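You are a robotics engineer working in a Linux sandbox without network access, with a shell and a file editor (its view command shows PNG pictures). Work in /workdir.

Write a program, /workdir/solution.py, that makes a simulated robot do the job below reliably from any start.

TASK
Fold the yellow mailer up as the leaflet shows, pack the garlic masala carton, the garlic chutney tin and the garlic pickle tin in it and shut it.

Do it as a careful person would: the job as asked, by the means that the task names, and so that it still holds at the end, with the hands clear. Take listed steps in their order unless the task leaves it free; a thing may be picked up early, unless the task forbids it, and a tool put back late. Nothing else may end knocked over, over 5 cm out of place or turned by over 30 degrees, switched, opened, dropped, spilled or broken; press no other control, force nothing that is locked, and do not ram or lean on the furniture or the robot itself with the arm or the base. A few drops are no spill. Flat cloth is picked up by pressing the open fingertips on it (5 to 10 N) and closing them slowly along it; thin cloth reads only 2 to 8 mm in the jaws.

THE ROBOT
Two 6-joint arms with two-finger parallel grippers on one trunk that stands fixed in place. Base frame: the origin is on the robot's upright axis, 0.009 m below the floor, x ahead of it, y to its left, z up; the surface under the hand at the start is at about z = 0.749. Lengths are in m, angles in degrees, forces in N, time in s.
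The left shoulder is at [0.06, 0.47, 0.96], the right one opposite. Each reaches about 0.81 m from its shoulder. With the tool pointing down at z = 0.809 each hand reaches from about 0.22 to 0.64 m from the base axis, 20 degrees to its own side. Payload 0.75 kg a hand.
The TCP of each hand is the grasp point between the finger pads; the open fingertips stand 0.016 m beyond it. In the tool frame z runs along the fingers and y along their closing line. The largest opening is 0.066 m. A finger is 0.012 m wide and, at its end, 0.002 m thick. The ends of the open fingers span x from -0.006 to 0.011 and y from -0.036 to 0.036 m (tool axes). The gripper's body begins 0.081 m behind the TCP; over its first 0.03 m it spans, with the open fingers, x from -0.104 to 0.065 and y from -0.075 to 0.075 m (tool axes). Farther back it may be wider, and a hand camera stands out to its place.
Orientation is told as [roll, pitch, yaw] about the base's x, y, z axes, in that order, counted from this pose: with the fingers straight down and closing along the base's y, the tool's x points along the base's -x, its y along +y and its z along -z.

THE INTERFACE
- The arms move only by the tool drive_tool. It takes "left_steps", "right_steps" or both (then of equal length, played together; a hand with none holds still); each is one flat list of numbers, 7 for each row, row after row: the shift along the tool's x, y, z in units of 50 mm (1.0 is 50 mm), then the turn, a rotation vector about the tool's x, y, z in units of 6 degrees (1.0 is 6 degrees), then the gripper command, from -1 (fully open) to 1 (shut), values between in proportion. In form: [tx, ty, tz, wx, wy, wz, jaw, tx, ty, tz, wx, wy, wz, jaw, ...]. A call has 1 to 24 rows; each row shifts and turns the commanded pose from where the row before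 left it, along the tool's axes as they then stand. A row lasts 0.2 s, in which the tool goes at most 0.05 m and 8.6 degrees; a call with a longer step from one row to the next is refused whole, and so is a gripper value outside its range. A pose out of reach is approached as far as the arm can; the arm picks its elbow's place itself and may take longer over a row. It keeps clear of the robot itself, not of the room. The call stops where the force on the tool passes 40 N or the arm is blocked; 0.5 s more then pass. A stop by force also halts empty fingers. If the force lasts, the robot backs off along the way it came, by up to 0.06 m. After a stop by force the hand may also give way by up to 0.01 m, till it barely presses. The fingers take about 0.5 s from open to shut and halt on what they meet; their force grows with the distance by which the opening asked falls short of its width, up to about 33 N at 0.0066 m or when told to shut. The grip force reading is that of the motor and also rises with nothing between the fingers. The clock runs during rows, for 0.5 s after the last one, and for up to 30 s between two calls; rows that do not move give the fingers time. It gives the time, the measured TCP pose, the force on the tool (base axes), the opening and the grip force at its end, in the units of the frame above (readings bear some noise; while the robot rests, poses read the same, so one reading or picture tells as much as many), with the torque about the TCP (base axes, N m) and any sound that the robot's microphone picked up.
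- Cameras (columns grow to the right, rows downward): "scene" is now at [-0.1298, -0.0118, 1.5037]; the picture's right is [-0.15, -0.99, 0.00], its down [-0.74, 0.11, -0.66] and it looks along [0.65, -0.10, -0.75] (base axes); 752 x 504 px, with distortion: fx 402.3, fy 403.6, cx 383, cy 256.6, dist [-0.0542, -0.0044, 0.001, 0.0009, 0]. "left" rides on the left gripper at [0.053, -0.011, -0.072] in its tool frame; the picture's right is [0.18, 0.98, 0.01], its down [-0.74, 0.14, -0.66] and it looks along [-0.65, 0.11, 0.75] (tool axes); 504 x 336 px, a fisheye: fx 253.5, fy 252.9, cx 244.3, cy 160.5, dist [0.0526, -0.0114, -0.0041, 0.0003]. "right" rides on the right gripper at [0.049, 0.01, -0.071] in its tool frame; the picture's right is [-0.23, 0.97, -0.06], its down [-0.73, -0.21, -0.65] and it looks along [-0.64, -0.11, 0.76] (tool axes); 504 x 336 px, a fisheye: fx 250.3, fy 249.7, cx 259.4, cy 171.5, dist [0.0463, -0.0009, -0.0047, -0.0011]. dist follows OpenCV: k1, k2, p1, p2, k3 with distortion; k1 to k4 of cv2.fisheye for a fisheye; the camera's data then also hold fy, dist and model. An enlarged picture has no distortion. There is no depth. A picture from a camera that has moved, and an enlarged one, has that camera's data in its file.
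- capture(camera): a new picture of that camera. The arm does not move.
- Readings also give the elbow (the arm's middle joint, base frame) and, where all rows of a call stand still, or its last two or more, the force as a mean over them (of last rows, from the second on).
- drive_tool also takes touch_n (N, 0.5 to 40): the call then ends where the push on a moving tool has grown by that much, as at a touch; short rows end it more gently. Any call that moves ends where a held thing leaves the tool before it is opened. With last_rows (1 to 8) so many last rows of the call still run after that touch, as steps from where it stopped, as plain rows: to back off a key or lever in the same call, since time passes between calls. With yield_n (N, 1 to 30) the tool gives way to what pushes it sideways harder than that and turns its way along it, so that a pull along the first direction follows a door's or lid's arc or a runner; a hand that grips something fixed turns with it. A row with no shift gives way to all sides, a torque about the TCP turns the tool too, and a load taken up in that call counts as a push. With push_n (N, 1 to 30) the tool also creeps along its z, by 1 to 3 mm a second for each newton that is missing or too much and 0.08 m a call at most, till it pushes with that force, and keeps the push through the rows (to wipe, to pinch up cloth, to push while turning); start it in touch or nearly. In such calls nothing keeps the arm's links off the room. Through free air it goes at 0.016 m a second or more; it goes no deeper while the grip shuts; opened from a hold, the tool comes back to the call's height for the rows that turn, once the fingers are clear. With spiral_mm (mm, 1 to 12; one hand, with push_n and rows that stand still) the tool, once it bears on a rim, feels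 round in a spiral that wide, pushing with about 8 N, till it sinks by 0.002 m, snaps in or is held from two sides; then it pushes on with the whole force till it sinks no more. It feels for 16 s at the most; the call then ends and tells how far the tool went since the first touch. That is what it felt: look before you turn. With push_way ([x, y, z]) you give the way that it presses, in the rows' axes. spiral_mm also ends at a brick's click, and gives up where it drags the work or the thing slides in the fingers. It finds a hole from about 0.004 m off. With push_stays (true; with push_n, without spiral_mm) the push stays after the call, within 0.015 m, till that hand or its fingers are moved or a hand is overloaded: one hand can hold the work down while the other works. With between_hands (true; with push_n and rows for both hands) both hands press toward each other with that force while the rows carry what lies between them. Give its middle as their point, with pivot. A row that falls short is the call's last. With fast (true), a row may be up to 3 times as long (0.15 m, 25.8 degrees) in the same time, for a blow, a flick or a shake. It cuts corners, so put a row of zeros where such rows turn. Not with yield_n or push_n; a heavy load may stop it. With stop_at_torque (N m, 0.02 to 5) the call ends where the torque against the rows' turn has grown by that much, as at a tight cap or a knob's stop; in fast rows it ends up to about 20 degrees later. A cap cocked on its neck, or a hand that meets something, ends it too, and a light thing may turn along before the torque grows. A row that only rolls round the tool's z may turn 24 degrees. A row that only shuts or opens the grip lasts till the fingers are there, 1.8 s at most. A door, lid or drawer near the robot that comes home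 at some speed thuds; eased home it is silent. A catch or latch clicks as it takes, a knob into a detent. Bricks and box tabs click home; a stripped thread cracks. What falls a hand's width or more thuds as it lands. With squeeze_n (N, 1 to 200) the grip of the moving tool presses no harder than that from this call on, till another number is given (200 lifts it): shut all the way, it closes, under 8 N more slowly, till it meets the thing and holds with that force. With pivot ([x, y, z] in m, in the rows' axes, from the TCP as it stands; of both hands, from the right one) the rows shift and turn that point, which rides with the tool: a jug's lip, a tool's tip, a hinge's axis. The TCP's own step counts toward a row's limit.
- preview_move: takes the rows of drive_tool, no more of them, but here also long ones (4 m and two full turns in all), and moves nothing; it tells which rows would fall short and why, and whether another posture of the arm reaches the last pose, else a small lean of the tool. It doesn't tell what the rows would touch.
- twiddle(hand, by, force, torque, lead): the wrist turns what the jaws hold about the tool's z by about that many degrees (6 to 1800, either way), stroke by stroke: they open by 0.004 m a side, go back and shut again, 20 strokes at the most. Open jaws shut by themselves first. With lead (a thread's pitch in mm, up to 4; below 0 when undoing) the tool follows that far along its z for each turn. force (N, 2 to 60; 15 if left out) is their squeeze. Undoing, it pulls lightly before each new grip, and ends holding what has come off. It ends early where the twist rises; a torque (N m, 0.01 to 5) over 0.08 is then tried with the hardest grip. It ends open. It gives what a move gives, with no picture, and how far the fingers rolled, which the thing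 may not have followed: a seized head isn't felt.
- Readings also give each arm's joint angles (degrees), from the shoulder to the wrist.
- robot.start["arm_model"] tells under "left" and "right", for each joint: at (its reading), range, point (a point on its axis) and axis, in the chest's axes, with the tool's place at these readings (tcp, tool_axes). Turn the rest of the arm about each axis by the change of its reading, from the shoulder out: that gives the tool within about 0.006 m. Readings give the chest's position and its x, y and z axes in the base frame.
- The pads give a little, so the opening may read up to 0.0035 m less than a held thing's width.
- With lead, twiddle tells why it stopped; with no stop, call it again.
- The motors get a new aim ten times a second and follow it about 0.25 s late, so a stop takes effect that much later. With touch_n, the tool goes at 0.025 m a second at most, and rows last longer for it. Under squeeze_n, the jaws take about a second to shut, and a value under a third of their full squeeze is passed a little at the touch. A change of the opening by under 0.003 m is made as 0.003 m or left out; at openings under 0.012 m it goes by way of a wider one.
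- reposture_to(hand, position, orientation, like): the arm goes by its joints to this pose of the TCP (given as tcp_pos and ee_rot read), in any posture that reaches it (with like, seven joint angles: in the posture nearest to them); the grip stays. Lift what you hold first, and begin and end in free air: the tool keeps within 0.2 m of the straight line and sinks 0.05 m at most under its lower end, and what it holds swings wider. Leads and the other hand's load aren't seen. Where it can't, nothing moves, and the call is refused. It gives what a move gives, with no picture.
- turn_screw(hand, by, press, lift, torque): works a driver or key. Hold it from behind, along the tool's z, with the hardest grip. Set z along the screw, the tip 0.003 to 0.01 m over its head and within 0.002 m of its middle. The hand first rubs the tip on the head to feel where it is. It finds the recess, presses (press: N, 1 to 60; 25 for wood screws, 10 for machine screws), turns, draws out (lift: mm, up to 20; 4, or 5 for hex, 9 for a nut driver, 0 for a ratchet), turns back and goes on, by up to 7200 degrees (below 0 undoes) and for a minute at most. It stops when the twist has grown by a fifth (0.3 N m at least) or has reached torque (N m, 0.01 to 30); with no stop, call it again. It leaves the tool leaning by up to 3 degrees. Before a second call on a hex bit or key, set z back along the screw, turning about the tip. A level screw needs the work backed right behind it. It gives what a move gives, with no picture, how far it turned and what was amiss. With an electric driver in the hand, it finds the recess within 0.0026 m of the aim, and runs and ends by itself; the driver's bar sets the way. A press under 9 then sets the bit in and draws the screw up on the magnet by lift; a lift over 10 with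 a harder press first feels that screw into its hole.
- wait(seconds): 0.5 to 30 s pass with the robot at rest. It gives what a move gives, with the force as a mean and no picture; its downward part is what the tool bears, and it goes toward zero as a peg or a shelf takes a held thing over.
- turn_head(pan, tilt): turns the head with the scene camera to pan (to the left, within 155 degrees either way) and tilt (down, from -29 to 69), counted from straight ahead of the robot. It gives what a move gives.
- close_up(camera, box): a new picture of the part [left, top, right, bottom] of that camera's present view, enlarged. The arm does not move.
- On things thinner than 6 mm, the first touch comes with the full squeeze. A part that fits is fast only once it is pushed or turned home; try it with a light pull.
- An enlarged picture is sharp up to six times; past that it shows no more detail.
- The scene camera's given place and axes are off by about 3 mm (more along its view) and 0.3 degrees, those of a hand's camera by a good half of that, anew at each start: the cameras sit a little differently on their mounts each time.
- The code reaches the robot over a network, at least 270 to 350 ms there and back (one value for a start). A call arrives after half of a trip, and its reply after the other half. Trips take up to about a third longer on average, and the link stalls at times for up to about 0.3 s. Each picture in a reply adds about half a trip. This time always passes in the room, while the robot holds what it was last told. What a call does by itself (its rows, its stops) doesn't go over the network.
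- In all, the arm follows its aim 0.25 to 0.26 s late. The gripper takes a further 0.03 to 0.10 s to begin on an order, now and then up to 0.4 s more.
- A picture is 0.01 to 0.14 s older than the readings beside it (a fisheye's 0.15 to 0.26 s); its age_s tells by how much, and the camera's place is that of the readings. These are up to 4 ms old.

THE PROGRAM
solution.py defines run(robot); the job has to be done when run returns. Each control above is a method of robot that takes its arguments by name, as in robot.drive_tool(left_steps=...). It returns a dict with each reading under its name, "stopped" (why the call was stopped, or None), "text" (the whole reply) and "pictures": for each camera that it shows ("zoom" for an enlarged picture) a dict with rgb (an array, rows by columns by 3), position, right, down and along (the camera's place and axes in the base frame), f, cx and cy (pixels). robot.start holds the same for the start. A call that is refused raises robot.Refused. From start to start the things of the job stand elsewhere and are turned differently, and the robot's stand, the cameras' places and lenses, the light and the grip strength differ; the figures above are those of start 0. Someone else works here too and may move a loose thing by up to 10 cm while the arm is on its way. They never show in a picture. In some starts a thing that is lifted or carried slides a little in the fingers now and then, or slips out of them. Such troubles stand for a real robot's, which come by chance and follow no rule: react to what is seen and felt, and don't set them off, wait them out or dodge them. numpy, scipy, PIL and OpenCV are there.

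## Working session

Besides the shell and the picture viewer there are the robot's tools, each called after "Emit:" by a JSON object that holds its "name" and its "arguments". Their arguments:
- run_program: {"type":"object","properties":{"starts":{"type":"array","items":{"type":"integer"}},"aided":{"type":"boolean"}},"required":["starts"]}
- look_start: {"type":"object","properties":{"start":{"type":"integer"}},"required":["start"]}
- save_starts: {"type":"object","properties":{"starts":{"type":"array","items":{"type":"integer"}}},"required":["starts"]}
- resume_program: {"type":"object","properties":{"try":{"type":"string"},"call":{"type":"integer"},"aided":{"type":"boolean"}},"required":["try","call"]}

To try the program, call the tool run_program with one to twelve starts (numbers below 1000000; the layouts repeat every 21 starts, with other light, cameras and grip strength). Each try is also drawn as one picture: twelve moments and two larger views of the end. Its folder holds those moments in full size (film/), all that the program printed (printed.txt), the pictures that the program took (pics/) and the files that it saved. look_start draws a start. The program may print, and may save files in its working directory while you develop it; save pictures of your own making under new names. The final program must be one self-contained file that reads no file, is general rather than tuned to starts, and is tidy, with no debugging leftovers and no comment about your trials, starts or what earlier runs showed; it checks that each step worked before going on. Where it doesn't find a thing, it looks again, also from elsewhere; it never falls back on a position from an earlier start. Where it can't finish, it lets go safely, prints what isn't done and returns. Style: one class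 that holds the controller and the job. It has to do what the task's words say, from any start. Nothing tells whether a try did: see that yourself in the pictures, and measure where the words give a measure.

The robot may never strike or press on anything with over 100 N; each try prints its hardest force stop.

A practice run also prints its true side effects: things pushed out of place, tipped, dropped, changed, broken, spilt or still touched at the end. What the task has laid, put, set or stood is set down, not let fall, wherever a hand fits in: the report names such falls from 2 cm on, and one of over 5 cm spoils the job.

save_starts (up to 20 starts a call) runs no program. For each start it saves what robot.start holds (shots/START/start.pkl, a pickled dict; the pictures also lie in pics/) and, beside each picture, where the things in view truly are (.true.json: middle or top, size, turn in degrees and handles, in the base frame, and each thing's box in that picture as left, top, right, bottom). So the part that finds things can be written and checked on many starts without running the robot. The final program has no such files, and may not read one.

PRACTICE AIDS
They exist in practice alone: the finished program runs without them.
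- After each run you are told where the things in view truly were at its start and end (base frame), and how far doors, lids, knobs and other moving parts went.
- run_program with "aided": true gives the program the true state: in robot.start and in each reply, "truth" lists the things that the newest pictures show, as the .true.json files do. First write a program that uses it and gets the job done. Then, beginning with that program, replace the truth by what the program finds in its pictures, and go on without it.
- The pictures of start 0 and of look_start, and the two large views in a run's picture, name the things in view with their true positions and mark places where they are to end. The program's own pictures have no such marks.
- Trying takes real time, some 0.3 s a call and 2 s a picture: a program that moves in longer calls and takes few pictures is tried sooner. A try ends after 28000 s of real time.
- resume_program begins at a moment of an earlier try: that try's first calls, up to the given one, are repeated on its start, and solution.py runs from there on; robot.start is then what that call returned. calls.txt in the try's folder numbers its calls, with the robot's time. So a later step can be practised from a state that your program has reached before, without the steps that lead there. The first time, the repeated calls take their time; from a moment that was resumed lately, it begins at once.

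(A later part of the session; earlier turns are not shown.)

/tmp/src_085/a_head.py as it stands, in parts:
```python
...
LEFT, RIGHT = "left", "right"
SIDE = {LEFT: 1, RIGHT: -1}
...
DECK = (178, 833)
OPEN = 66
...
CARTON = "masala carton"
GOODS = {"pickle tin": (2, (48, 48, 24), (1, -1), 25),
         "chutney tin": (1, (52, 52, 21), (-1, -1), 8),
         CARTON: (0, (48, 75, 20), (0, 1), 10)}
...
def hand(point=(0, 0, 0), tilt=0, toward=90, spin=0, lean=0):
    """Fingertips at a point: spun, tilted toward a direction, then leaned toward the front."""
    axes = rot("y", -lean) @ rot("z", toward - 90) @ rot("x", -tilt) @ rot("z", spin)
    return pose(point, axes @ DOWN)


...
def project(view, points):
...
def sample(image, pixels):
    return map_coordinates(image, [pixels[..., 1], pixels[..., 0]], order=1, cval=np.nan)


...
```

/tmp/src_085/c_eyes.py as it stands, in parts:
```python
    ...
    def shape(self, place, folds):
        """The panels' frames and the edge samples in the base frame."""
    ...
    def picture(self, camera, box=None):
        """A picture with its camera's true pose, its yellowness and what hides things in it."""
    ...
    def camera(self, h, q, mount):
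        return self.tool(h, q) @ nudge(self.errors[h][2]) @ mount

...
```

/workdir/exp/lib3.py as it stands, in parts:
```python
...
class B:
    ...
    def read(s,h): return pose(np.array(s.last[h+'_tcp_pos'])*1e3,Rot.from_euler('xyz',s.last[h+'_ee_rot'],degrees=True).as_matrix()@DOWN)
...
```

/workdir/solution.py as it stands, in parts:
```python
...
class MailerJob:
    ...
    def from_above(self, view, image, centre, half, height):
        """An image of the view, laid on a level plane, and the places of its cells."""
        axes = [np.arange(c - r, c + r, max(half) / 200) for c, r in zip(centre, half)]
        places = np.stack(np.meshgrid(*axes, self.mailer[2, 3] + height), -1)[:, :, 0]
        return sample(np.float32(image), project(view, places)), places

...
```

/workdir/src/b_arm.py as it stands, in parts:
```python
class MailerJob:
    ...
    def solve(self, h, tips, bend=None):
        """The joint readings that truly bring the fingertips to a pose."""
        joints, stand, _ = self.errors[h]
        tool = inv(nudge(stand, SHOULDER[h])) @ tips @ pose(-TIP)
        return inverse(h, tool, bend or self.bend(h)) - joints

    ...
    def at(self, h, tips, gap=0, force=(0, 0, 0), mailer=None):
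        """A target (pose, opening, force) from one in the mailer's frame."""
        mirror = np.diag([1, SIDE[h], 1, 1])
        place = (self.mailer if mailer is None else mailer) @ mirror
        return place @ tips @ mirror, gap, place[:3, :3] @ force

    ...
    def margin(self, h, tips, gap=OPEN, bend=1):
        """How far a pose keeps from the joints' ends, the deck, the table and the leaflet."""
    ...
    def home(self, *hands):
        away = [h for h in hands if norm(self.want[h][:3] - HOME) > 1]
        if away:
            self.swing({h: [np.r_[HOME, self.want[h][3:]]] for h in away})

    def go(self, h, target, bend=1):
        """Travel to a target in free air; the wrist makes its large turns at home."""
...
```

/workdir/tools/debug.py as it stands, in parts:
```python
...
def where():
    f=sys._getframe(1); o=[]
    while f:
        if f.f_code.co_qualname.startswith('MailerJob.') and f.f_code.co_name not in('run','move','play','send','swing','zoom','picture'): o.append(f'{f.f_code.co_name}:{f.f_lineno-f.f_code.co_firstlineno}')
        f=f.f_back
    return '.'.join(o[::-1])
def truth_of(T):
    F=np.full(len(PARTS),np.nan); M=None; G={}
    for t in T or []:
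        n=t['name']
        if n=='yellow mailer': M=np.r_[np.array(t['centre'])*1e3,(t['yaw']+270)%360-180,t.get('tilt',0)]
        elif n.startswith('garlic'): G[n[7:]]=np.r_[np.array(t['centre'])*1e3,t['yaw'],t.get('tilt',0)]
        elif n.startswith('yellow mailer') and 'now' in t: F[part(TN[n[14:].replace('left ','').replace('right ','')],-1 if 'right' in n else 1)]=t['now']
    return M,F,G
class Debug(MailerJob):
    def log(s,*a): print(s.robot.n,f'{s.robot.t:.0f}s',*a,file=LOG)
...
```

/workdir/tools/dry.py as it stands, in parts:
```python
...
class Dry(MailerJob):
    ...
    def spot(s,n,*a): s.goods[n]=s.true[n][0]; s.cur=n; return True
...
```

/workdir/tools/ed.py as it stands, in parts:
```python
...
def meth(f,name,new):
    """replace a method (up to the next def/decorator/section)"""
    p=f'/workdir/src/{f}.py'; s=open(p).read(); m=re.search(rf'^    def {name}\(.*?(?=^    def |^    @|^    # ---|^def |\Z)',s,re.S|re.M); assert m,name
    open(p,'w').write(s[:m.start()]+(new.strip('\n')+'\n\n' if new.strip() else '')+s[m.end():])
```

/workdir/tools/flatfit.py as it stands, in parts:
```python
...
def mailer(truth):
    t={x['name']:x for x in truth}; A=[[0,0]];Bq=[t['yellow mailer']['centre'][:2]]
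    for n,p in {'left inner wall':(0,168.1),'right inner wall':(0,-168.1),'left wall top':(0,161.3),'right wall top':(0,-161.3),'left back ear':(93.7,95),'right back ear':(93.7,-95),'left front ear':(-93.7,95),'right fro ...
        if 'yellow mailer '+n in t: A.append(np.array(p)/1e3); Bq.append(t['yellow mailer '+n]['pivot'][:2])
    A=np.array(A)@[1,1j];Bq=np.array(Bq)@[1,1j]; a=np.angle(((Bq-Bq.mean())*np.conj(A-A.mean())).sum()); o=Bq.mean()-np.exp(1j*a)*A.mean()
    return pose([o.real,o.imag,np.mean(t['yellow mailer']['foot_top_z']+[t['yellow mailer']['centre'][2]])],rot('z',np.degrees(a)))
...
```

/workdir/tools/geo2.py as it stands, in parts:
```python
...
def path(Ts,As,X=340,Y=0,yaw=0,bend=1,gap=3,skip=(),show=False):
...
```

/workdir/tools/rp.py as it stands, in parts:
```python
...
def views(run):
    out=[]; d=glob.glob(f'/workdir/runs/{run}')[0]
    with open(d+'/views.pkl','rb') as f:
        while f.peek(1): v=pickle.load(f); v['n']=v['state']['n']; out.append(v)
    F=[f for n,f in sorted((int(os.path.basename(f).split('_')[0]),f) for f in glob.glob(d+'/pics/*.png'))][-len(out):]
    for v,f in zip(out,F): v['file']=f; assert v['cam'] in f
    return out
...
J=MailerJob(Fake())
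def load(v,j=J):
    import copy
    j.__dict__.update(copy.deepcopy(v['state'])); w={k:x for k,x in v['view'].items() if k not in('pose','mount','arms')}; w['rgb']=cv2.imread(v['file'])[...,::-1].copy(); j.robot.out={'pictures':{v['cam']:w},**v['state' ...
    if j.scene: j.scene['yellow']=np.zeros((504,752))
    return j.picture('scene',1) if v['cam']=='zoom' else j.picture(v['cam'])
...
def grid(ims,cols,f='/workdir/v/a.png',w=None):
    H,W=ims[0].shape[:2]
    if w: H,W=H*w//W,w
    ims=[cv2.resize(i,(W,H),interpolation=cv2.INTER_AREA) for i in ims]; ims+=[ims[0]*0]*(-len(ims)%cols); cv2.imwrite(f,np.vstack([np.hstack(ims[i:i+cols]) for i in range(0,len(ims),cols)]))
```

View /workdir/v/a.png

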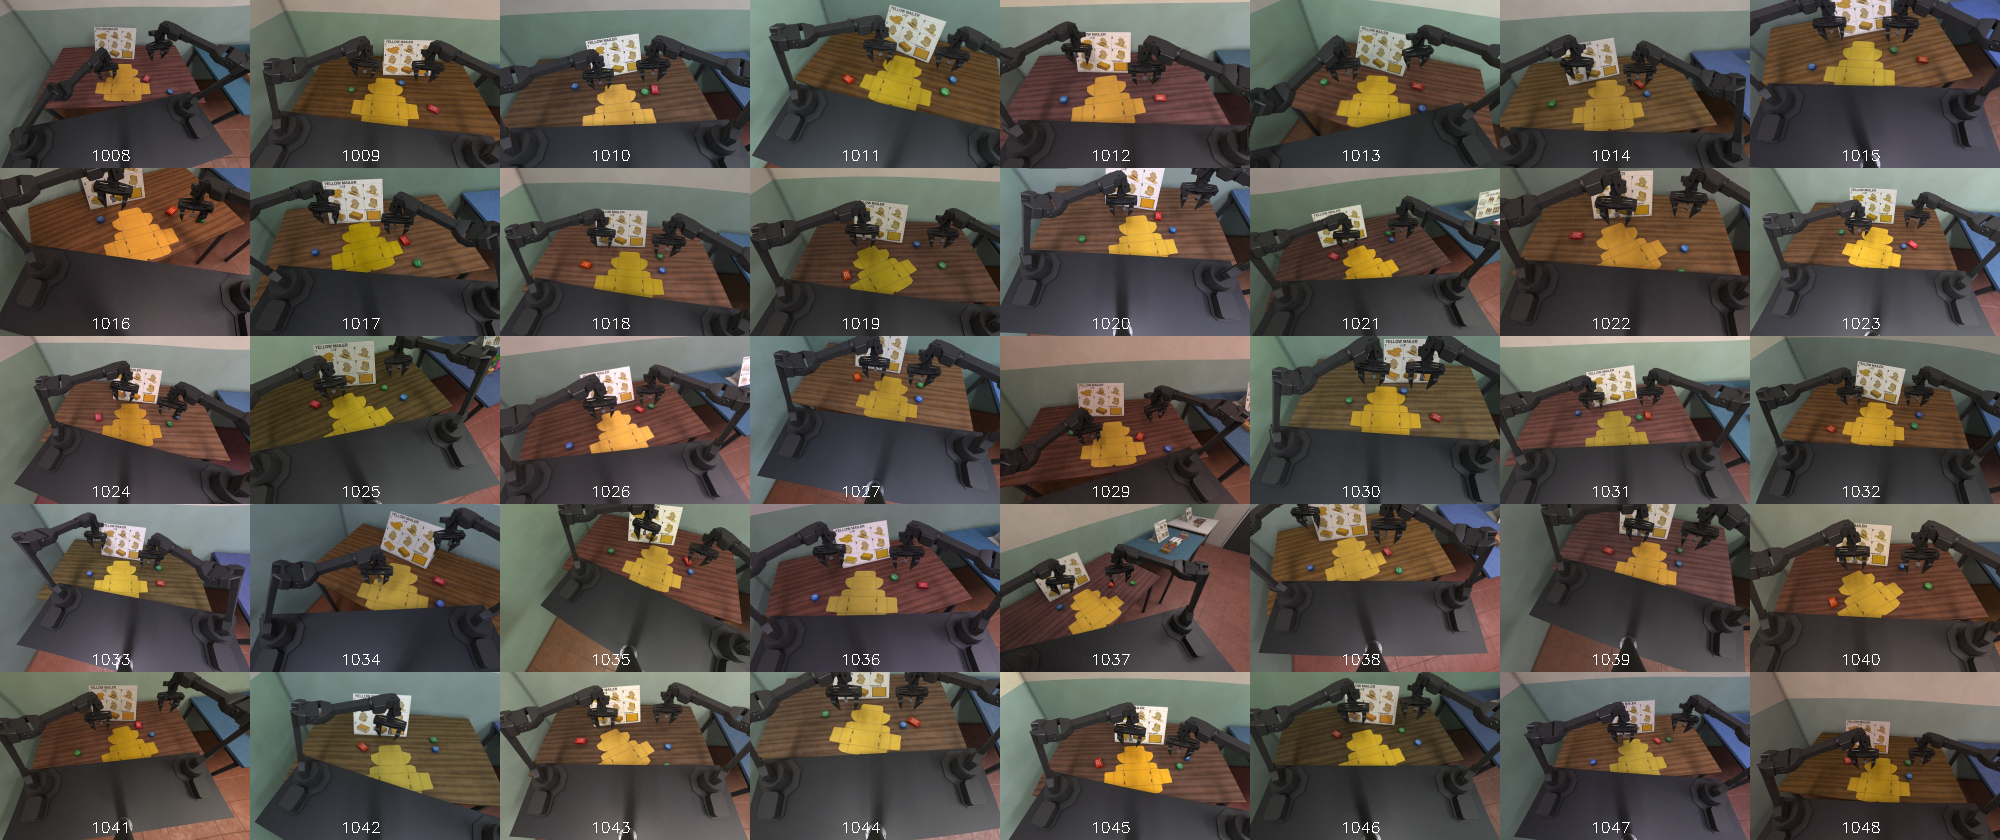

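```bash
cd /workdir && export OMP_NUM_THREADS=1 && sed -n 1,140p src/a_head.py
```

```text
"""Fold a roll-end mailer from its flat blank, pack three goods in it and shut it.

Lengths are in mm, angles in degrees and forces in N. The mailer's frame has its origin in the
middle of the base panel, x toward the lid and z up. Moves on the mailer are written for the left
hand and mirrored for the right one. Card springs back, so each crease is folded far beyond its
right angle, held there and eased back.
"""
from contextlib import suppress

import cv2
import numpy as np
from numpy.linalg import inv, norm
from scipy.ndimage import map_coordinates
from scipy.optimize import least_squares
from scipy.spatial.transform import Rotation

LEFT, RIGHT = "left", "right"
SIDE = {LEFT: 1, RIGHT: -1}
OTHER = {LEFT: RIGHT, RIGHT: LEFT}

# The robot. Its deck reaches out to DECK[0] and up to DECK[1].
DOWN = np.diag([-1.0, 1.0, -1.0])
SHOULDER = {h: np.array([60.0, 470.0 * side, 960.0]) for h, side in SIDE.items()}
UPPER_ARM, FOREARM, WRIST = np.array([59.55, 0.0, 300.0]), 300.0, 199.7
TIP = np.array([2.5, 0.0, 16.0])
DECK = (178, 833)
OPEN = 66
HOME = (5, -20, 125)
JOINT_RANGE = np.array([[-175, -104, 12, -175, -105, -175], [175, 70, 165, 175, 126, 175]])
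JOINT_STIFFNESS = np.array([43, 265, 227, 10, 37, 10.4])
FINGER_EDGES = np.array([[(-8.9, 35.0, -3.45), (-2.5, 33.25, 14.55)],
                         [(-1.0, 33.05, 16.45), (6.7, 33.05, 16.45)],
                         [(8.4, 36.0, 14.55), (12.1, 43.5, -3.45)]])
FINGER_BALLS = np.array([(2, 2, 10, 7), (1, 7, -6, 13), (-1, 13, -28, 21), (-2, 14, -56, 30)])
HAND_BALLS = np.array([(0, -55, -90, 24), (0, 55, -90, 24), (0, -22, -90, 30), (0, 22, -90, 30),
                       (51, 0, -72, 20), (-45, 0, -100, 22), (-85, 0, -110, 33),
                       (0, 0, -130, 40), (0, 0, -165, 40)])

# The goods in the order of packing: colour channel, rough size, corner of the tray, hand's lean.
CARTON = "masala carton"
GOODS = {"pickle tin": (2, (48, 48, 24), (1, -1), 25),
         "chutney tin": (1, (52, 52, 21), (-1, -1), 8),
         CARTON: (0, (48, 75, 20), (0, 1), 10)}

# The blank's panels: parent, distance and direction of the crease, outline on the left half.
EAR = [(121.5, 95), (119, 127), (106, 151), (69.5, 151), (65.8, 147.5), (65.8, 95)]
SLOT = [(19.5, 88.8), (19.5, 93.8), (45, 93.8), (45, 88.8)]
PANELS = {
    "base": (None, 0, 0, [(61.5, 98.1), (-61.5, 98.1)]),
    "back": ("base", 61.5, 0, [(124.8, 95), (61.5, 95)]),
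    "front": ("base", 61.5, 180, [(-61.5, 95), (-124, 95), (-124, 11), (-116, 8), (-113, 1)]),
    "lid": ("back", 124.8, 0, [(244.8, 87), (124.8, 87)]),
    "flap": ("lid", 244.8, 0, [(300.3, 62), (298.8, 69.7), (294.4, 76.1), (288, 80.5),
                               (280, 82), (244.8, 82)]),
    "wing": ("lid", 87, 90, [(237.5, 87), (217, 140), (176.5, 140), (150, 122), (139, 112),
                             (131, 100), (127, 87)]),
    "back_ear": ("back", 95, 90, EAR),
    "front_ear": ("front", 95, 90, [(-x, y) for x, y in EAR[::-1]]),
    "outer": ("base", 98.1, 90, [(61.5, 98.1), (61.5, 161.3), (-61.5, 161.3), (-61.5, 98.1)]),
    "top": ("outer", 161.3, 90, [(58.5, 161.3), (58.5, 168.1), (-58.5, 168.1), (-58.5, 161.3)]),
    "inner": ("top", 168.1, 90, [(58.5, 168.1), (55.5, 228), (-55.5, 228), (-58.5, 168.1)]),
}
PARTS = [(name, side) for name, panel in PANELS.items() for side in (1, -1)
         if side == 1 or panel[2] == 90]

# A side wall is either rolled in or has sprung back some way.
SIDE_SHAPES = [dict(outer=90, top=90, inner=90)] + [
    dict(outer=outer, top=curl / 2, inner=curl / 2)
    for outer in range(0, 66, 5) for curl in range(0, 125, 8)]

# The lid is shut, or ajar with the flap behind the front wall, or open with the flap free.
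LID_SHAPES = [dict(lid=lid, flap=min(104, 171 - 0.9 * lid)) for lid in range(91, 62, -4)] + [
    dict(lid=lid, flap=flap) for lid in range(0, 85, 6) for flap in range(40, 101, 10)
    if lid + flap < 160]


def cos(angle):
    return np.cos(np.radians(angle))


def sin(angle):
    return np.sin(np.radians(angle))


def bearing(x, y):
    return np.degrees(np.arctan2(y, x))


def unit(vectors):
    return vectors / (norm(vectors, axis=-1, keepdims=True) + 1e-9)


def rot(axis, angle):
    c, s = cos(angle), sin(angle)
    return np.array({"x": [[1, 0, 0], [0, c, -s], [0, s, c]],
                     "y": [[c, 0, s], [0, 1, 0], [-s, 0, c]],
                     "z": [[c, -s, 0], [s, c, 0], [0, 0, 1]]}[axis])


def to_turn(matrix):
    return Rotation.from_matrix(matrix).as_rotvec(degrees=True)


def from_turn(vector):
    return Rotation.from_rotvec(vector, degrees=True).as_matrix()


def pose(position=(0, 0, 0), axes=np.eye(3)):
    matrix = np.eye(4)
    matrix[:3, :3], matrix[:3, 3] = axes, position
    return matrix


def apply(matrix, points):
    return np.asarray(points) @ matrix[:3, :3].T + matrix[:3, 3]


def heading(matrix):
    return bearing(*matrix[:2, 0])


def nudge(change, pivot=np.zeros(3)):
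    """The rigid motion that turns by change[3:6] about the pivot and shifts by change[:3]."""
    axes = from_turn(change[3:6])
    return pose(pivot - axes @ pivot + change[:3], axes)


def difference(a, b):
    """Shift and turn from pose a to pose b."""
    return np.r_[b[:3, 3] - a[:3, 3], to_turn(b[:3, :3] @ a[:3, :3].T)]


def blend(a, b, share):
    return nudge(difference(a, b) * share, a[:3, 3]) @ a


def steps_between(a, b, step, turn):
    change = difference(a, b)
    return max(norm(change[:3]) / step, norm(change[3:]) / turn, 0.1)
```

```bash
cd /workdir && python - <<'E'
import cv2,glob,numpy as np
fs=['/workdir/runs/085_start97/pics/%s.png'%n for n in ('081_left','086_right','024_left')]+[f'/workdir/shots/{s}/pics/000_{h}.png' for s in (1016,1022,1025,1029,1048) for h in ('left','right')][:9]
ims=[cv2.imread(f) for f in fs]
cv2.imwrite('/workdir/v/a.png',np.vstack([np.hstack(ims[i:i+3]) for i in range(0,12,3)]))
E
```

```text
(no output)
```

View /workdir/v/a.png

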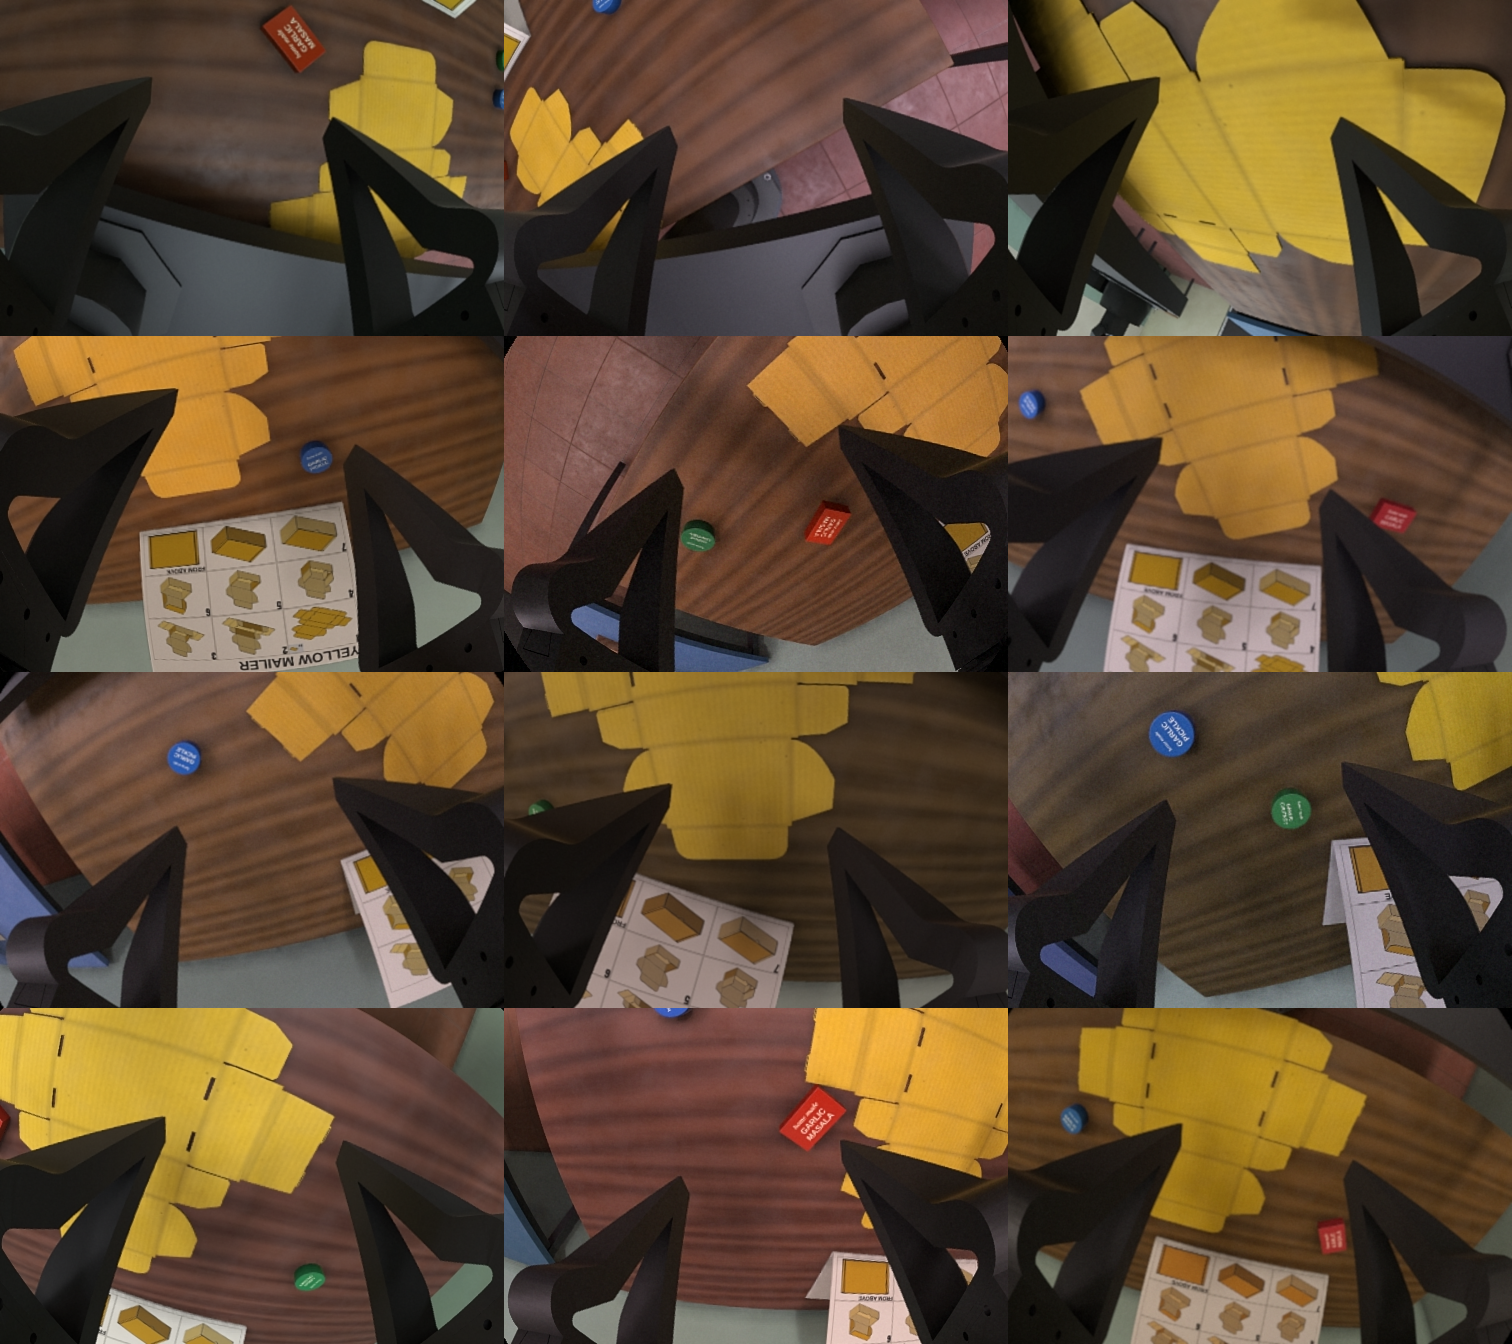

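```bash
cd /workdir && export OMP_NUM_THREADS=1 && cat > tools/cast.py <<'E'
exec(open('/workdir/tools/rp.py').read())
CACHE='/tmp/spots_all.pkl'; C=pickle.load(open(CACHE,'rb')) if os.path.exists(CACHE) else {}
for d in sorted(glob.glob('/workdir/runs/0[6-9]*')+glob.glob('/workdir/runs/1*')):
    r=os.path.basename(d)
    if r in C or not os.path.exists(d+'/views.pkl'): continue
    N=[(int(m[1]),m[2],m[3]) for m in re.finditer(r'^(\d+) \S+ spot \S*?(take|find_goods):\d+ (\w+ \w+)',open(d+'/log.txt').read(),re.M)]
    try: V={v['n']:v for v in views(r)}
    except Exception as e: continue
    C[r]=[(V[n],name,who) for n,who,name in N if n in V and V[n]['truth']]
pickle.dump(C,open(CACHE,'wb'))
print(len(C),sum(map(len,C.values())))
import collections
print(collections.Counter((v['cam'],who) for L in C.values() for v,n,who in L))
print(sorted({int(r.split('start')[1]) for r,L in C.items() if L}))
E
time python tools/cast.py
```

```text
82 1122
Counter({('scene', 'find_goods'): 733, ('right', 'take'): 243, ('left', 'take'): 105, ('left', 'find_goods'): 22, ('right', 'find_goods'): 19})
[21, 22, 23, 24, 25, 26, 27, 28, 29, 30, 31, 32, 33, 34, 35, 36, 37, 38, 39, 40, 42, 43, 44, 45, 46, 47, 48, 49, 50, 51, 52, 54, 63, 64, 65, 66, 67, 68, 69, 70, 71, 72, 73, 74, 75, 76, 77, 78, 79, 80, 81, 82, 84, 85, 86, 87, 88, 89, 90, 91, 97, 98]
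real	0m3.115s
user	0m2.694s
sys	0m0.224s
```

```bash
cd /workdir && export OMP_NUM_THREADS=1 && cat > /tmp/cast2.py <<'E'
exec(open('/workdir/tools/rp.py').read())
import json
np.set_printoptions(precision=2)
C=pickle.load(open('/tmp/spots_all.pkl','rb'))
def ref(rgb,cam):
    H,W=rgb.shape[:2]; rgb=np.float32(rgb)+8
    if cam=='scene': p=rgb[-90:-30,W//2-120:W//2+120]
    else: p=np.hstack([rgb[-110:-30,20:80],rgb[-110:-30,-80:-20]])
    p=p.reshape(-1,3); l=np.log(p); l-=l.mean(1,keepdims=True); return np.median(l,0)
rows=[]
def add(tag,cam,view,name,G):
    ch,(a,b,hh)=GOODS[name][:2]
    pts=np.array([(G[0]+x,G[1]+y,G[2]+hh/2) for x in range(-34,35,2) for y in range(-34,35,2) if x*x+y*y<35*35])
    rgb=cv2.GaussianBlur(np.float32(view['rgb']),(0,0),0.8)+8
    px=project(view,pts); s=np.stack([sample(rgb[...,k],px) for k in range(3)],1)
    if np.isnan(s).any(): return
    r=ref(view['rgb'],cam)
    def t(s): return np.percentile(np.log(s[:,ch]/np.delete(s,ch,1).max(1)),92)
    rows.append((tag,cam=='scene',ch,t(s),t(s/np.exp(r)),r))
for r,L in C.items():
    done=set()
    for v,name,who in L:
        if (v['cam'],name) in done or (v['cam']!='scene' and who!='take'): continue
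        G=truth_of(v['truth'])[2].get(name)
        if G is None: continue
        done.add((v['cam'],name)); add(r,v['cam'],load(v),name,G)
pickle.dump(rows,open('/tmp/rows.pkl','wb'))
for sc in (True,False):
    R=np.array([x[5] for x in rows if x[1]==sc]); print('scene' if sc else 'hand','ref mean',R.mean(0),'sd',R.std(0),R.min(0),R.max(0))
    for ch in range(3):
        X=np.array([x[3:5] for x in rows if x[1]==sc and x[2]==ch]); print(ch,len(X),'mean',X.mean(0),'sd',X.std(0),'lowest',np.sort(X,0)[:5].T.tolist().__repr__()[:0],np.sort(X,0)[:5].T)
E
time python /tmp/cast2.py
```

```text
scene ref mean [ 0.02 -0.02  0.  ] sd [0.05 0.02 0.04] [-0.12 -0.06 -0.19] [0.24 0.03 0.12]
0 64 mean [1.08 1.05] sd [0.13 0.13] lowest  [[0.76 0.86 0.86 0.89 0.9 ]
 [0.79 0.85 0.86 0.88 0.88]]
1 64 mean [0.47 0.5 ] sd [0.1  0.09] lowest  [[0.27 0.27 0.29 0.3  0.32]
 [0.35 0.36 0.36 0.36 0.36]]
2 64 mean [0.46 0.44] sd [0.08 0.06] lowest  [[0.22 0.31 0.33 0.34 0.34]
 [0.28 0.31 0.33 0.34 0.35]]
hand ref mean [ 0.09  0.01 -0.1 ] sd [0.06 0.02 0.06] [-0.1  -0.05 -0.26] [0.26 0.09 0.07]
0 60 mean [1.31 1.18] sd [0.18 0.19] lowest  [[0.9  0.93 1.01 1.04 1.04]
 [0.84 0.85 0.86 0.88 0.91]]
1 62 mean [0.54 0.43] sd [0.13 0.13] lowest  [[0.32 0.34 0.35 0.36 0.37]
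 [0.1  0.19 0.23 0.26 0.26]]
2 58 mean [0.53 0.64] sd [0.1  0.09] lowest  [[0.35 0.38 0.38 0.39 0.4 ]
 [0.47 0.49 0.49 0.49 0.51]]
real	0m7.237s
user	0m6.680s
sys	0m0.231s
```

```bash
cd /workdir && export OMP_NUM_THREADS=1 && cat tools/ed.py && grep -n "def hand" -A14 src/a_head.py && grep -n "def go" -A32 src/b_arm.py && grep -n "def at(" -A12 src/b_arm.py && grep -n "def home" -A16 src/b_arm.py && grep -n "def truth_of" -A22 tools/debug.py
```

```text
import re
def sub(f,a,b,n=1):
    p=f'/workdir/src/{f}.py' if '/' not in f else f; s=open(p).read(); assert s.count(a)>=1 and (n==0 or s.count(a)==n),(f,a,s.count(a)); open(p,'w').write(s.replace(a,b))
def meth(f,name,new):
    """replace a method (up to the next def/decorator/section)"""
    p=f'/workdir/src/{f}.py'; s=open(p).read(); m=re.search(rf'^    def {name}\(.*?(?=^    def |^    @|^    # ---|^def |\Z)',s,re.S|re.M); assert m,name
    open(p,'w').write(s[:m.start()]+(new.strip('\n')+'\n\n' if new.strip() else '')+s[m.end():])
142:def hand(point=(0, 0, 0), tilt=0, toward=90, spin=0, lean=0):
143-    """Fingertips at a point: spun, tilted toward a direction, then leaned toward the front."""
144-    axes = rot("y", -lean) @ rot("z", toward - 90) @ rot("x", -tilt) @ rot("z", spin)
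145-    return pose(point, axes @ DOWN)
146-
147-
148-def forward(h, q):
149-    """The tool's pose and the elbow's place at these joint angles."""
150-    axes = rot("z", -SIDE[h] * q[0]) @ rot("y", q[1])
151-    elbow = SHOULDER[h] + axes @ UPPER_ARM
152-    axes = axes @ rot("y", q[2])
153-    wrist = elbow + axes[:, 2] * FOREARM
154-    axes = axes @ rot("z", -SIDE[h] * q[3]) @ rot("y", q[4]) @ rot("z", -SIDE[h] * q[5])
155-    return pose(wrist + axes[:, 2] * WRIST, axes), elbow
156-
212:    def go(self, h, target, bend=1):
213-        """Travel to a target in free air; the wrist makes its large turns at home."""
214-        q, gap = self.solve(h, target[0], bend), target[1]
215-        way = [np.r_[HOME, self.want[h][3:]], np.r_[HOME, q[3:]], q]
216-        if bend != self.bend(h):
217-            across = np.r_[HOME, 0, 25 * bend, (q[5] + self.want[h][5]) / 2]
218-            self.swing({h: [way.pop(0), across * [1, 1, 1, 1, -1, 1]]}, gap)
219-            self.want[h], self.aim[h] = across, forward(h, across)[0]
220-            self.anchor(h)
221-        elif abs(q - self.want[h])[3:].max() < 50:
222-            way = [q]
223-        self.swing({h: way}, gap)
224-
50:    def at(self, h, tips, gap=0, force=(0, 0, 0), mailer=None):
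51-        """A target (pose, opening, force) from one in the mailer's frame."""
52-        mirror = np.diag([1, SIDE[h], 1, 1])
53-        place = (self.mailer if mailer is None else mailer) @ mirror
54-        return place @ tips @ mirror, gap, place[:3, :3] @ force
55-
56-    def by(self, h, shift=(0, 0, 0), back=0, gap=None):
57-        """The present target, shifted in the mailer's axes and drawn back along the fingers."""
58-        shift = self.mailer[:3, :3] @ (np.array(shift) * [1, SIDE[h], 1])
59-        tips = pose(shift) @ self.tips(h) @ pose((0, 0, -back))
60-        return tips, self.gap[h] if gap is None else gap, np.zeros(3)
61-
62-    def balls(self, h, q, gap):
207:    def home(self, *hands):
208-        away = [h for h in hands if norm(self.want[h][:3] - HOME) > 1]
209-        if away:
210-            self.swing({h: [np.r_[HOME, self.want[h][3:]]] for h in away})
211-
212-    def go(self, h, target, bend=1):
213-        """Travel to a target in free air; the wrist makes its large turns at home."""
214-        q, gap = self.solve(h, target[0], bend), target[1]
215-        way = [np.r_[HOME, self.want[h][3:]], np.r_[HOME, q[3:]], q]
216-        if bend != self.bend(h):
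217-            across = np.r_[HOME, 0, 25 * bend, (q[5] + self.want[h][5]) / 2]
218-            self.swing({h: [way.pop(0), across * [1, 1, 1, 1, -1, 1]]}, gap)
219-            self.want[h], self.aim[h] = across, forward(h, across)[0]
220-            self.anchor(h)
221-        elif abs(q - self.want[h])[3:].max() < 50:
222-            way = [q]
223-        self.swing({h: way}, gap)
24:def truth_of(T):
25-    F=np.full(len(PARTS),np.nan); M=None; G={}
26-    for t in T or []:
27-        n=t['name']
28-        if n=='yellow mailer': M=np.r_[np.array(t['centre'])*1e3,(t['yaw']+270)%360-180,t.get('tilt',0)]
29-        elif n.startswith('garlic'): G[n[7:]]=np.r_[np.array(t['centre'])*1e3,t['yaw'],t.get('tilt',0)]
30-        elif n.startswith('yellow mailer') and 'now' in t: F[part(TN[n[14:].replace('left ','').replace('right ','')],-1 if 'right' in n else 1)]=t['now']
31-    return M,F,G
32-class Debug(MailerJob):
33-    def log(s,*a): print(s.robot.n,f'{s.robot.t:.0f}s',*a,file=LOG)
34-    def state(s):
35-        d={k:v for k,v in s.__dict__.items() if k not in('robot','map','points','outward','owner','cut')}; d['n']=s.robot.n
36-        d['reply']={k:v for k,v in s.reply.items() if k not in('pictures','arm_model','truth')}
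37-        if s.scene: d['scene']={k:v for k,v in s.scene.items() if k not in('rgb','yellow')}
38-        return d
39-    def picture(s,camera,box=None):
40-        v=super().picture(camera,box)
41-        with open('views.pkl','ab') as f: pickle.dump(dict(state=s.state(),cam=camera if box is None else 'zoom',where=where(),view={k:x for k,x in v.items() if k not in('rgb','yellow')},truth=s.robot.last.get('truth')),f)
42-        return v
43-    def align(s,*a):
44-        o=super().align(*a); s.met=o[2]; return o
45-    def versus(s):
46-        M,F,G=truth_of(s.robot.last.get('truth')); est=np.r_[s.mailer[:3,3],heading(s.mailer)]
```

```bash
cd /workdir && export OMP_NUM_THREADS=1 && cat > /tmp/cover.py <<'E'
exec(open('/workdir/tools/rp.py').read())
V=views('085_start97')
ims=[]
for h in SIDE:
    vs=[v for v in V if v['cam']==h][:8]
    W=[load(v) for v in vs]
    dark=np.max([w['rgb'][...,0] for w in W],0)<75
    w=W[-1]
    for (x,y,spin,lean) in eval(sys.argv[1]):
        tips=J.at(h,hand((x,y,J.mailer[2,3]+270),spin=spin,lean=lean),OPEN,mailer=np.eye(4))[0]
        q=J.solve(h,tips,1); view={**w,'pose':J.camera(h,q,w['mount'])}
        X,Y=np.meshgrid(np.arange(900,100,-4),np.arange(700,-700,-4),indexing='ij')
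        px=project(view,np.dstack([X,Y,X*0+765.]))
        s=sample(np.float32(dark),px); im=np.uint8(np.where(np.isnan(s),60,np.where(s>.5,0,220))); im=cv2.cvtColor(im,cv2.COLOR_GRAY2BGR)
        cv2.rectangle(im,(25,30),(325,180),(0,0,255),1)
        cv2.circle(im,(175-SIDE[h]*117,210),190,(255,0,0),1)
        cv2.putText(im,f'{h} {x} {y} {spin} {lean} m{J.margin(h,tips):.0f}',(5,15),0,0.5,(0,200,0),1); ims.append(im)
grid(ims,len(ims)//2)
E
python /tmp/cover.py "[(320,400,-170,25),(320,200,-170,25),(500,400,-170,35),(480,170,-170,35),(460,280,-170,45)]"
```

```text
(no output)
```

View /workdir/v/a.png

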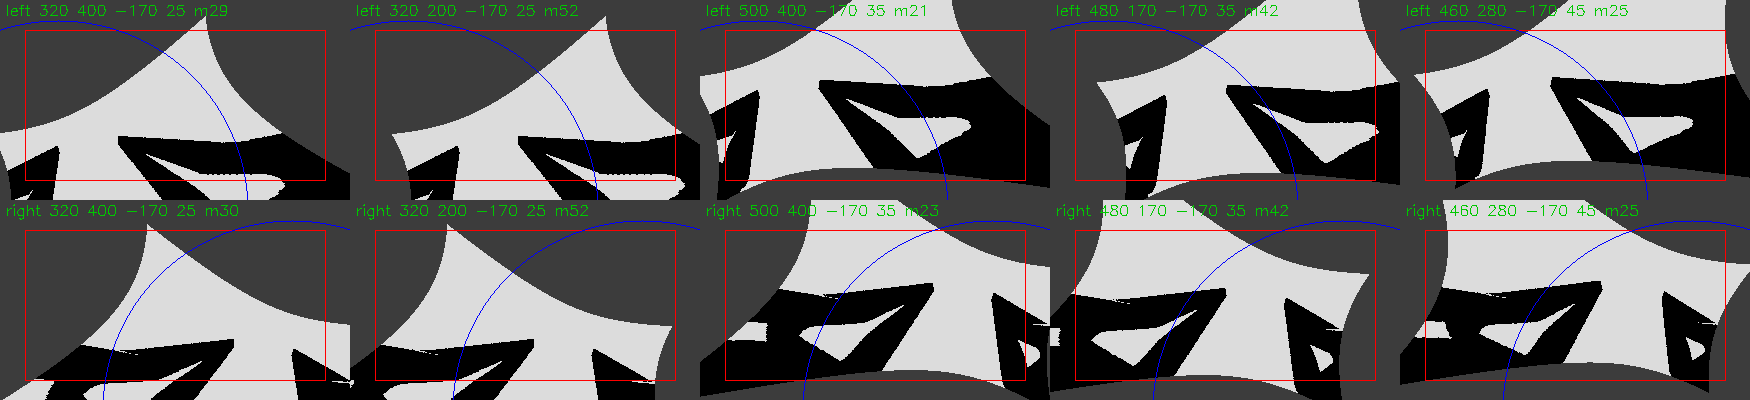

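```bash
cd /workdir && export OMP_NUM_THREADS=1 && python - <<'E'
exec(open('tools/ed.py').read())
meth('d_goods','find_goods','''
    def balanced(self, view):
        """A view of the head's camera without its colour cast, which shows on the grey deck."""
        x, y = np.int32(project(view, np.linspace((120, -120, DECK[1]), (120, 120, DECK[1])))).T
        grey = view["rgb"][y, x].mean(0) + 1
        return {**view, "rgb": view["rgb"] * grey.mean() / grey}

    def find_goods(self, *names):
        """Look for goods with the head's camera, then with the hands', first along the deck."""
        self.home(LEFT, RIGHT)
        view = self.balanced(self.picture("scene"))
        missing = [name for name in names if not self.spot(name, view, (480, 0), (300, 600))
                   or self.goods[name][0, 3] < DECK[0] + 65]
        for x, y, lean, ahead in ((320, 400, 25, 300), (320, 200, 25, 300), (460, 280, 45, 570)):
            for h in SIDE:
                if missing:
                    above = hand((x, y, self.mailer[2, 3] + 270), spin=-170, lean=lean)
                    self.go(h, self.at(h, above, OPEN, mailer=np.eye(4)))
                    view, area = self.picture(h), ((ahead, y * SIDE[h]), (200, 0.7 * x))
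                    missing = [name for name in missing if not self.spot(name, view, *area)]
                    self.home(h)
        if missing:
            raise RuntimeError(f"the {missing[0]} is not to be seen")
''')
E
cat > tools/scenes.py <<'E'
"""replay spot() on all recorded scene pictures and saved starts; optional extra cast"""
exec(open('/workdir/tools/rp.py').read())
import json
C=pickle.load(open('/tmp/spots_all.pkl','rb')); E=[]; bad=0
for r,L in C.items():
    for v,name,who in L:
        if v['cam']!='scene': continue
        G=truth_of(v['truth'])[2].get(name)
        view=load(v); res=[]
        for w in (view,J.balanced(view)):
            ok=J.spot(name,w,(480,0),(300,600)); res.append(J.goods[name][:2,3]-(0 if G is None else G[:2]) if ok else None)
        if G is None:
            if any(x is not None for x in res): print(r,v['n'],name,'hidden',res)
            continue
        if any(x is None or norm(x)>16 for x in res): print(r,v['n'],name,G,res)
        else: E.append(np.ravel(res))
print(len(E),np.sqrt(np.mean(np.square(E),0)))
E
time python tools/scenes.py
```

```text
060_start22 476 chutney tin [300. -37. 744. 166.   0.] [array([16.5, -0.7]), array([16.5, -0.7])]
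060_start27 466 chutney tin [304. -28. 750. 160.   0.] [array([15.5,  4. ]), array([15.5,  4. ])]
060_start29 97 masala carton [ 670. -421.  742.  -33.    0.] [array([-12.5,  17.8]), array([-12.2,  18.8])]
060_start29 110 masala carton [ 669. -423.  742.  -34.    0.] [array([3.5, 1.5]), array([-12.9,  18.9])]
060_start29 500 masala carton [ 669. -423.  742.  -34.    0.] [array([-19.1,  17.2]), array([-19.3,  17.8])]
060_start30 460 chutney tin [312. -13. 755. 118.   0.] [array([15.1, -5.4]), array([15.1, -6.5])]
061_start33 626 chutney tin [ 325.  -30.  754. -162.    0.] [array([17.5,  2.5]), array([17.5,  2.5])]
061_start35 64 chutney tin [ 212. -271.  740.  117.    0.] [array([23.9, -2.5]), array([21.7, -1.8])]
061_start35 522 chutney tin [ 310.  -31.  743. -171.    0.] [array([23.2, -3.7]), array([21.7, -2.5])]
061_start44 457 chutney tin [307. -26. 744. 143.   0.] [array([15.5,  3.5]), array([16.5,  5.1])]
068_start42 454 chutney tin [306. -37. 762. -96.   0.] [array([15.6,  3.1]), array([15.9,  3.1])]
075_start65 444 chutney tin [305. -30. 744. 140.   0.] [array([17.6,  0.8]), array([17.6,  0.5])]
075_start70 453 chutney tin [312. -30. 757. -69.   0.] [array([18.2, -5.1]), array([16.7, -6.1])]
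083_start77 62 chutney tin [ 212. -271.  740.  117.    0.] [None, array([ 1.7, 23.4])]
083_start77 488 chutney tin [ 306.  -31.  743. -178.    0.] [array([16.6,  3.9]), array([15.,  4.])]
083_start80 62 masala carton [499. 284. 741.  53.   0.] [None, None]
083_start80 104 masala carton [490. 334. 741.  53.   0.] [None, None]
083_start80 501 masala carton [490. 334. 741.  53.   0.] [None, None]
083_start81 432 pickle tin [ 355.  -23.  753. -132.    0.] [array([16.9,  0.1]), array([16.9,  0.1])]
083_start81 452 chutney tin [303. -22. 752. -52.   0.] [array([24.1, -0.5]), array([22.5, -0.5])]
083_start82 489 chutney tin [309. -43. 753. 158.   0.] [array([15.1,  8. ]), array([15.1,  8. ])]
085_start97 62 pickle tin [ 586. -187.  748.   95.    0.] [None, array([3.2, 1.8])]
085_start97 78 pickle tin [ 586. -187.  748.   95.    0.] [None, array([3.2, 1.8])]
085_start97 92 pickle tin [ 586. -187.  748.   95.    0.] [None, array([3.2, 1.8])]
085_start97 106 pickle tin [ 586. -187.  748.   95.    0.] [None, array([3.2, 1.8])]
085_start97 120 pickle tin [ 586. -187.  748.   95.    0.] [None, array([3.2, 1.8])]
085_start98 62 chutney tin [ 212. -271.  740.  117.    0.] [None, array([11.7, -0.9])]
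706 [5.4 4.2 5.4 4.2]
real	1m28.379s
user	1m26.345s
sys	0m0.931s
```

```bash
cd /workdir && export OMP_NUM_THREADS=1 && cat > /tmp/s80.py <<'E'
exec(open('/workdir/tools/rp.py').read())
C=pickle.load(open('/tmp/spots_all.pkl','rb')); ims=[]
for r,n in (('083_start80',62),('060_start29',97)):
    v=[v for v,name,who in C[r] if v['n']==n][0]; view=J.balanced(load(v)); G=truth_of(v['truth'])[2][CARTON]
    x,y=np.int32(project(view,G[:3])); c=np.uint8(np.clip(view['rgb'][y-30:y+30,x-40:x+40],0,255))
    rgb=cv2.GaussianBlur(np.float32(view['rgb']),(0,0),0.8)+8; t=np.log(rgb[...,0]/rgb[...,1:].max(2))
    tt,_=J.from_above(view,t,(480,0),(300,600),18); print(np.median(np.r_[tt[tt>0.1],np.zeros(tt.size//12)]))
    np.set_printoptions(precision=2); print(t[y-10:y+11:2,x-16:x+17:2])
    ims+=[cv2.resize(np.uint8(np.clip(view['rgb'],0,255))[...,::-1],(720,540)),cv2.resize(c[...,::-1],(720,540),interpolation=cv2.INTER_NEAREST)]
grid(ims,2)
E
python /tmp/s80.py
```

```text
0.48594923317432404
[[0.5  0.49 0.54 0.67 0.82 0.91 0.98 0.88 0.8  0.84 0.83 0.75 0.59 0.52 0.52 0.52 0.52]
 [0.49 0.56 0.7  0.82 0.91 0.96 0.94 0.66 0.56 0.65 0.76 0.85 0.76 0.63 0.54 0.5  0.52]
 [0.57 0.73 0.82 0.91 0.95 0.9  0.72 0.64 0.72 0.55 0.5  0.69 0.82 0.81 0.68 0.55 0.49]
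 [0.7  0.84 0.91 0.93 0.87 0.77 0.56 0.5  0.66 0.68 0.53 0.48 0.6  0.83 0.82 0.73 0.61]
 [0.8  0.89 0.94 0.81 0.56 0.67 0.77 0.65 0.46 0.57 0.66 0.63 0.48 0.48 0.68 0.87 0.78]
 [0.84 0.91 0.93 0.89 0.71 0.57 0.61 0.76 0.52 0.49 0.55 0.69 0.6  0.44 0.56 0.9  0.91]
 [0.66 0.94 0.93 0.89 0.91 0.82 0.62 0.64 0.71 0.71 0.6  0.53 0.64 0.78 0.84 0.94 0.92]
 [0.54 0.72 0.95 1.   0.92 0.91 0.89 0.7  0.56 0.64 0.74 0.65 0.81 0.97 0.93 0.89 0.95]
 [0.51 0.54 0.66 0.92 1.04 0.94 0.89 0.91 0.79 0.59 0.66 0.89 0.95 0.93 0.87 0.9  1.04]
 [0.54 0.56 0.56 0.63 0.83 1.01 0.96 0.89 0.92 0.83 0.86 0.96 0.95 0.91 0.98 1.05 0.98]
 [0.52 0.54 0.53 0.51 0.57 0.72 0.95 1.   0.94 0.92 0.93 0.92 0.87 1.02 1.11 1.02 0.84]]
0.4247855842113495
[[ 0.44  0.48  0.49  0.45  0.47  0.57  0.73  0.9   0.92  0.9   0.87  0.82  0.68  0.55  0.47  0.42  0.42]
 [ 0.45  0.45  0.45  0.42  0.48  0.74  0.87  0.82  0.61  0.81  0.87  0.95  0.91  0.81  0.65  0.5   0.45]
 [ 0.4   0.41  0.4   0.42  0.62  0.89  0.92  0.63  0.55  0.65  0.63  0.79  0.76  0.91  0.8   0.57  0.45]
 [ 0.39  0.4   0.38  0.47  0.8   0.92  0.79  0.59  0.68  0.55  0.59  0.64  0.57  0.85  0.84  0.59  0.44]
 [ 0.37  0.37  0.41  0.65  0.83  0.85  0.58  0.65  0.61  0.48  0.62  0.48  0.65  0.86  0.75  0.51  0.42]
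 [ 0.37  0.39  0.51  0.78  0.88  0.9   0.7   0.73  0.59  0.6   0.55  0.5   0.77  0.82  0.62  0.46  0.46]
 [ 0.4   0.41  0.54  0.82  0.91  0.97  0.98  0.93  0.78  0.66  0.46  0.67  0.9   0.78  0.52  0.48  0.47]
 [ 0.41  0.4   0.55  1.    1.15  1.06  1.    0.96  0.96  0.82  0.72  0.89  0.82  0.6   0.47  0.44  0.46]
 [ 0.39  0.41  0.59  0.92  1.07  1.16  1.19  1.18  1.    0.93  0.95  0.85  0.66  0.52  0.48  0.47  0.48]
 [ 0.01  0.14  0.28  0.52  0.78  0.86  1.03  1.23  1.25  1.21  1.01  0.72  0.52  0.46  0.47  0.47  0.48]
 [-0.42 -0.39 -0.27  0.02  0.38  0.52  0.67  0.9   0.98  1.11  0.91  0.52  0.43  0.43  0.42  0.43  0.44]]
```

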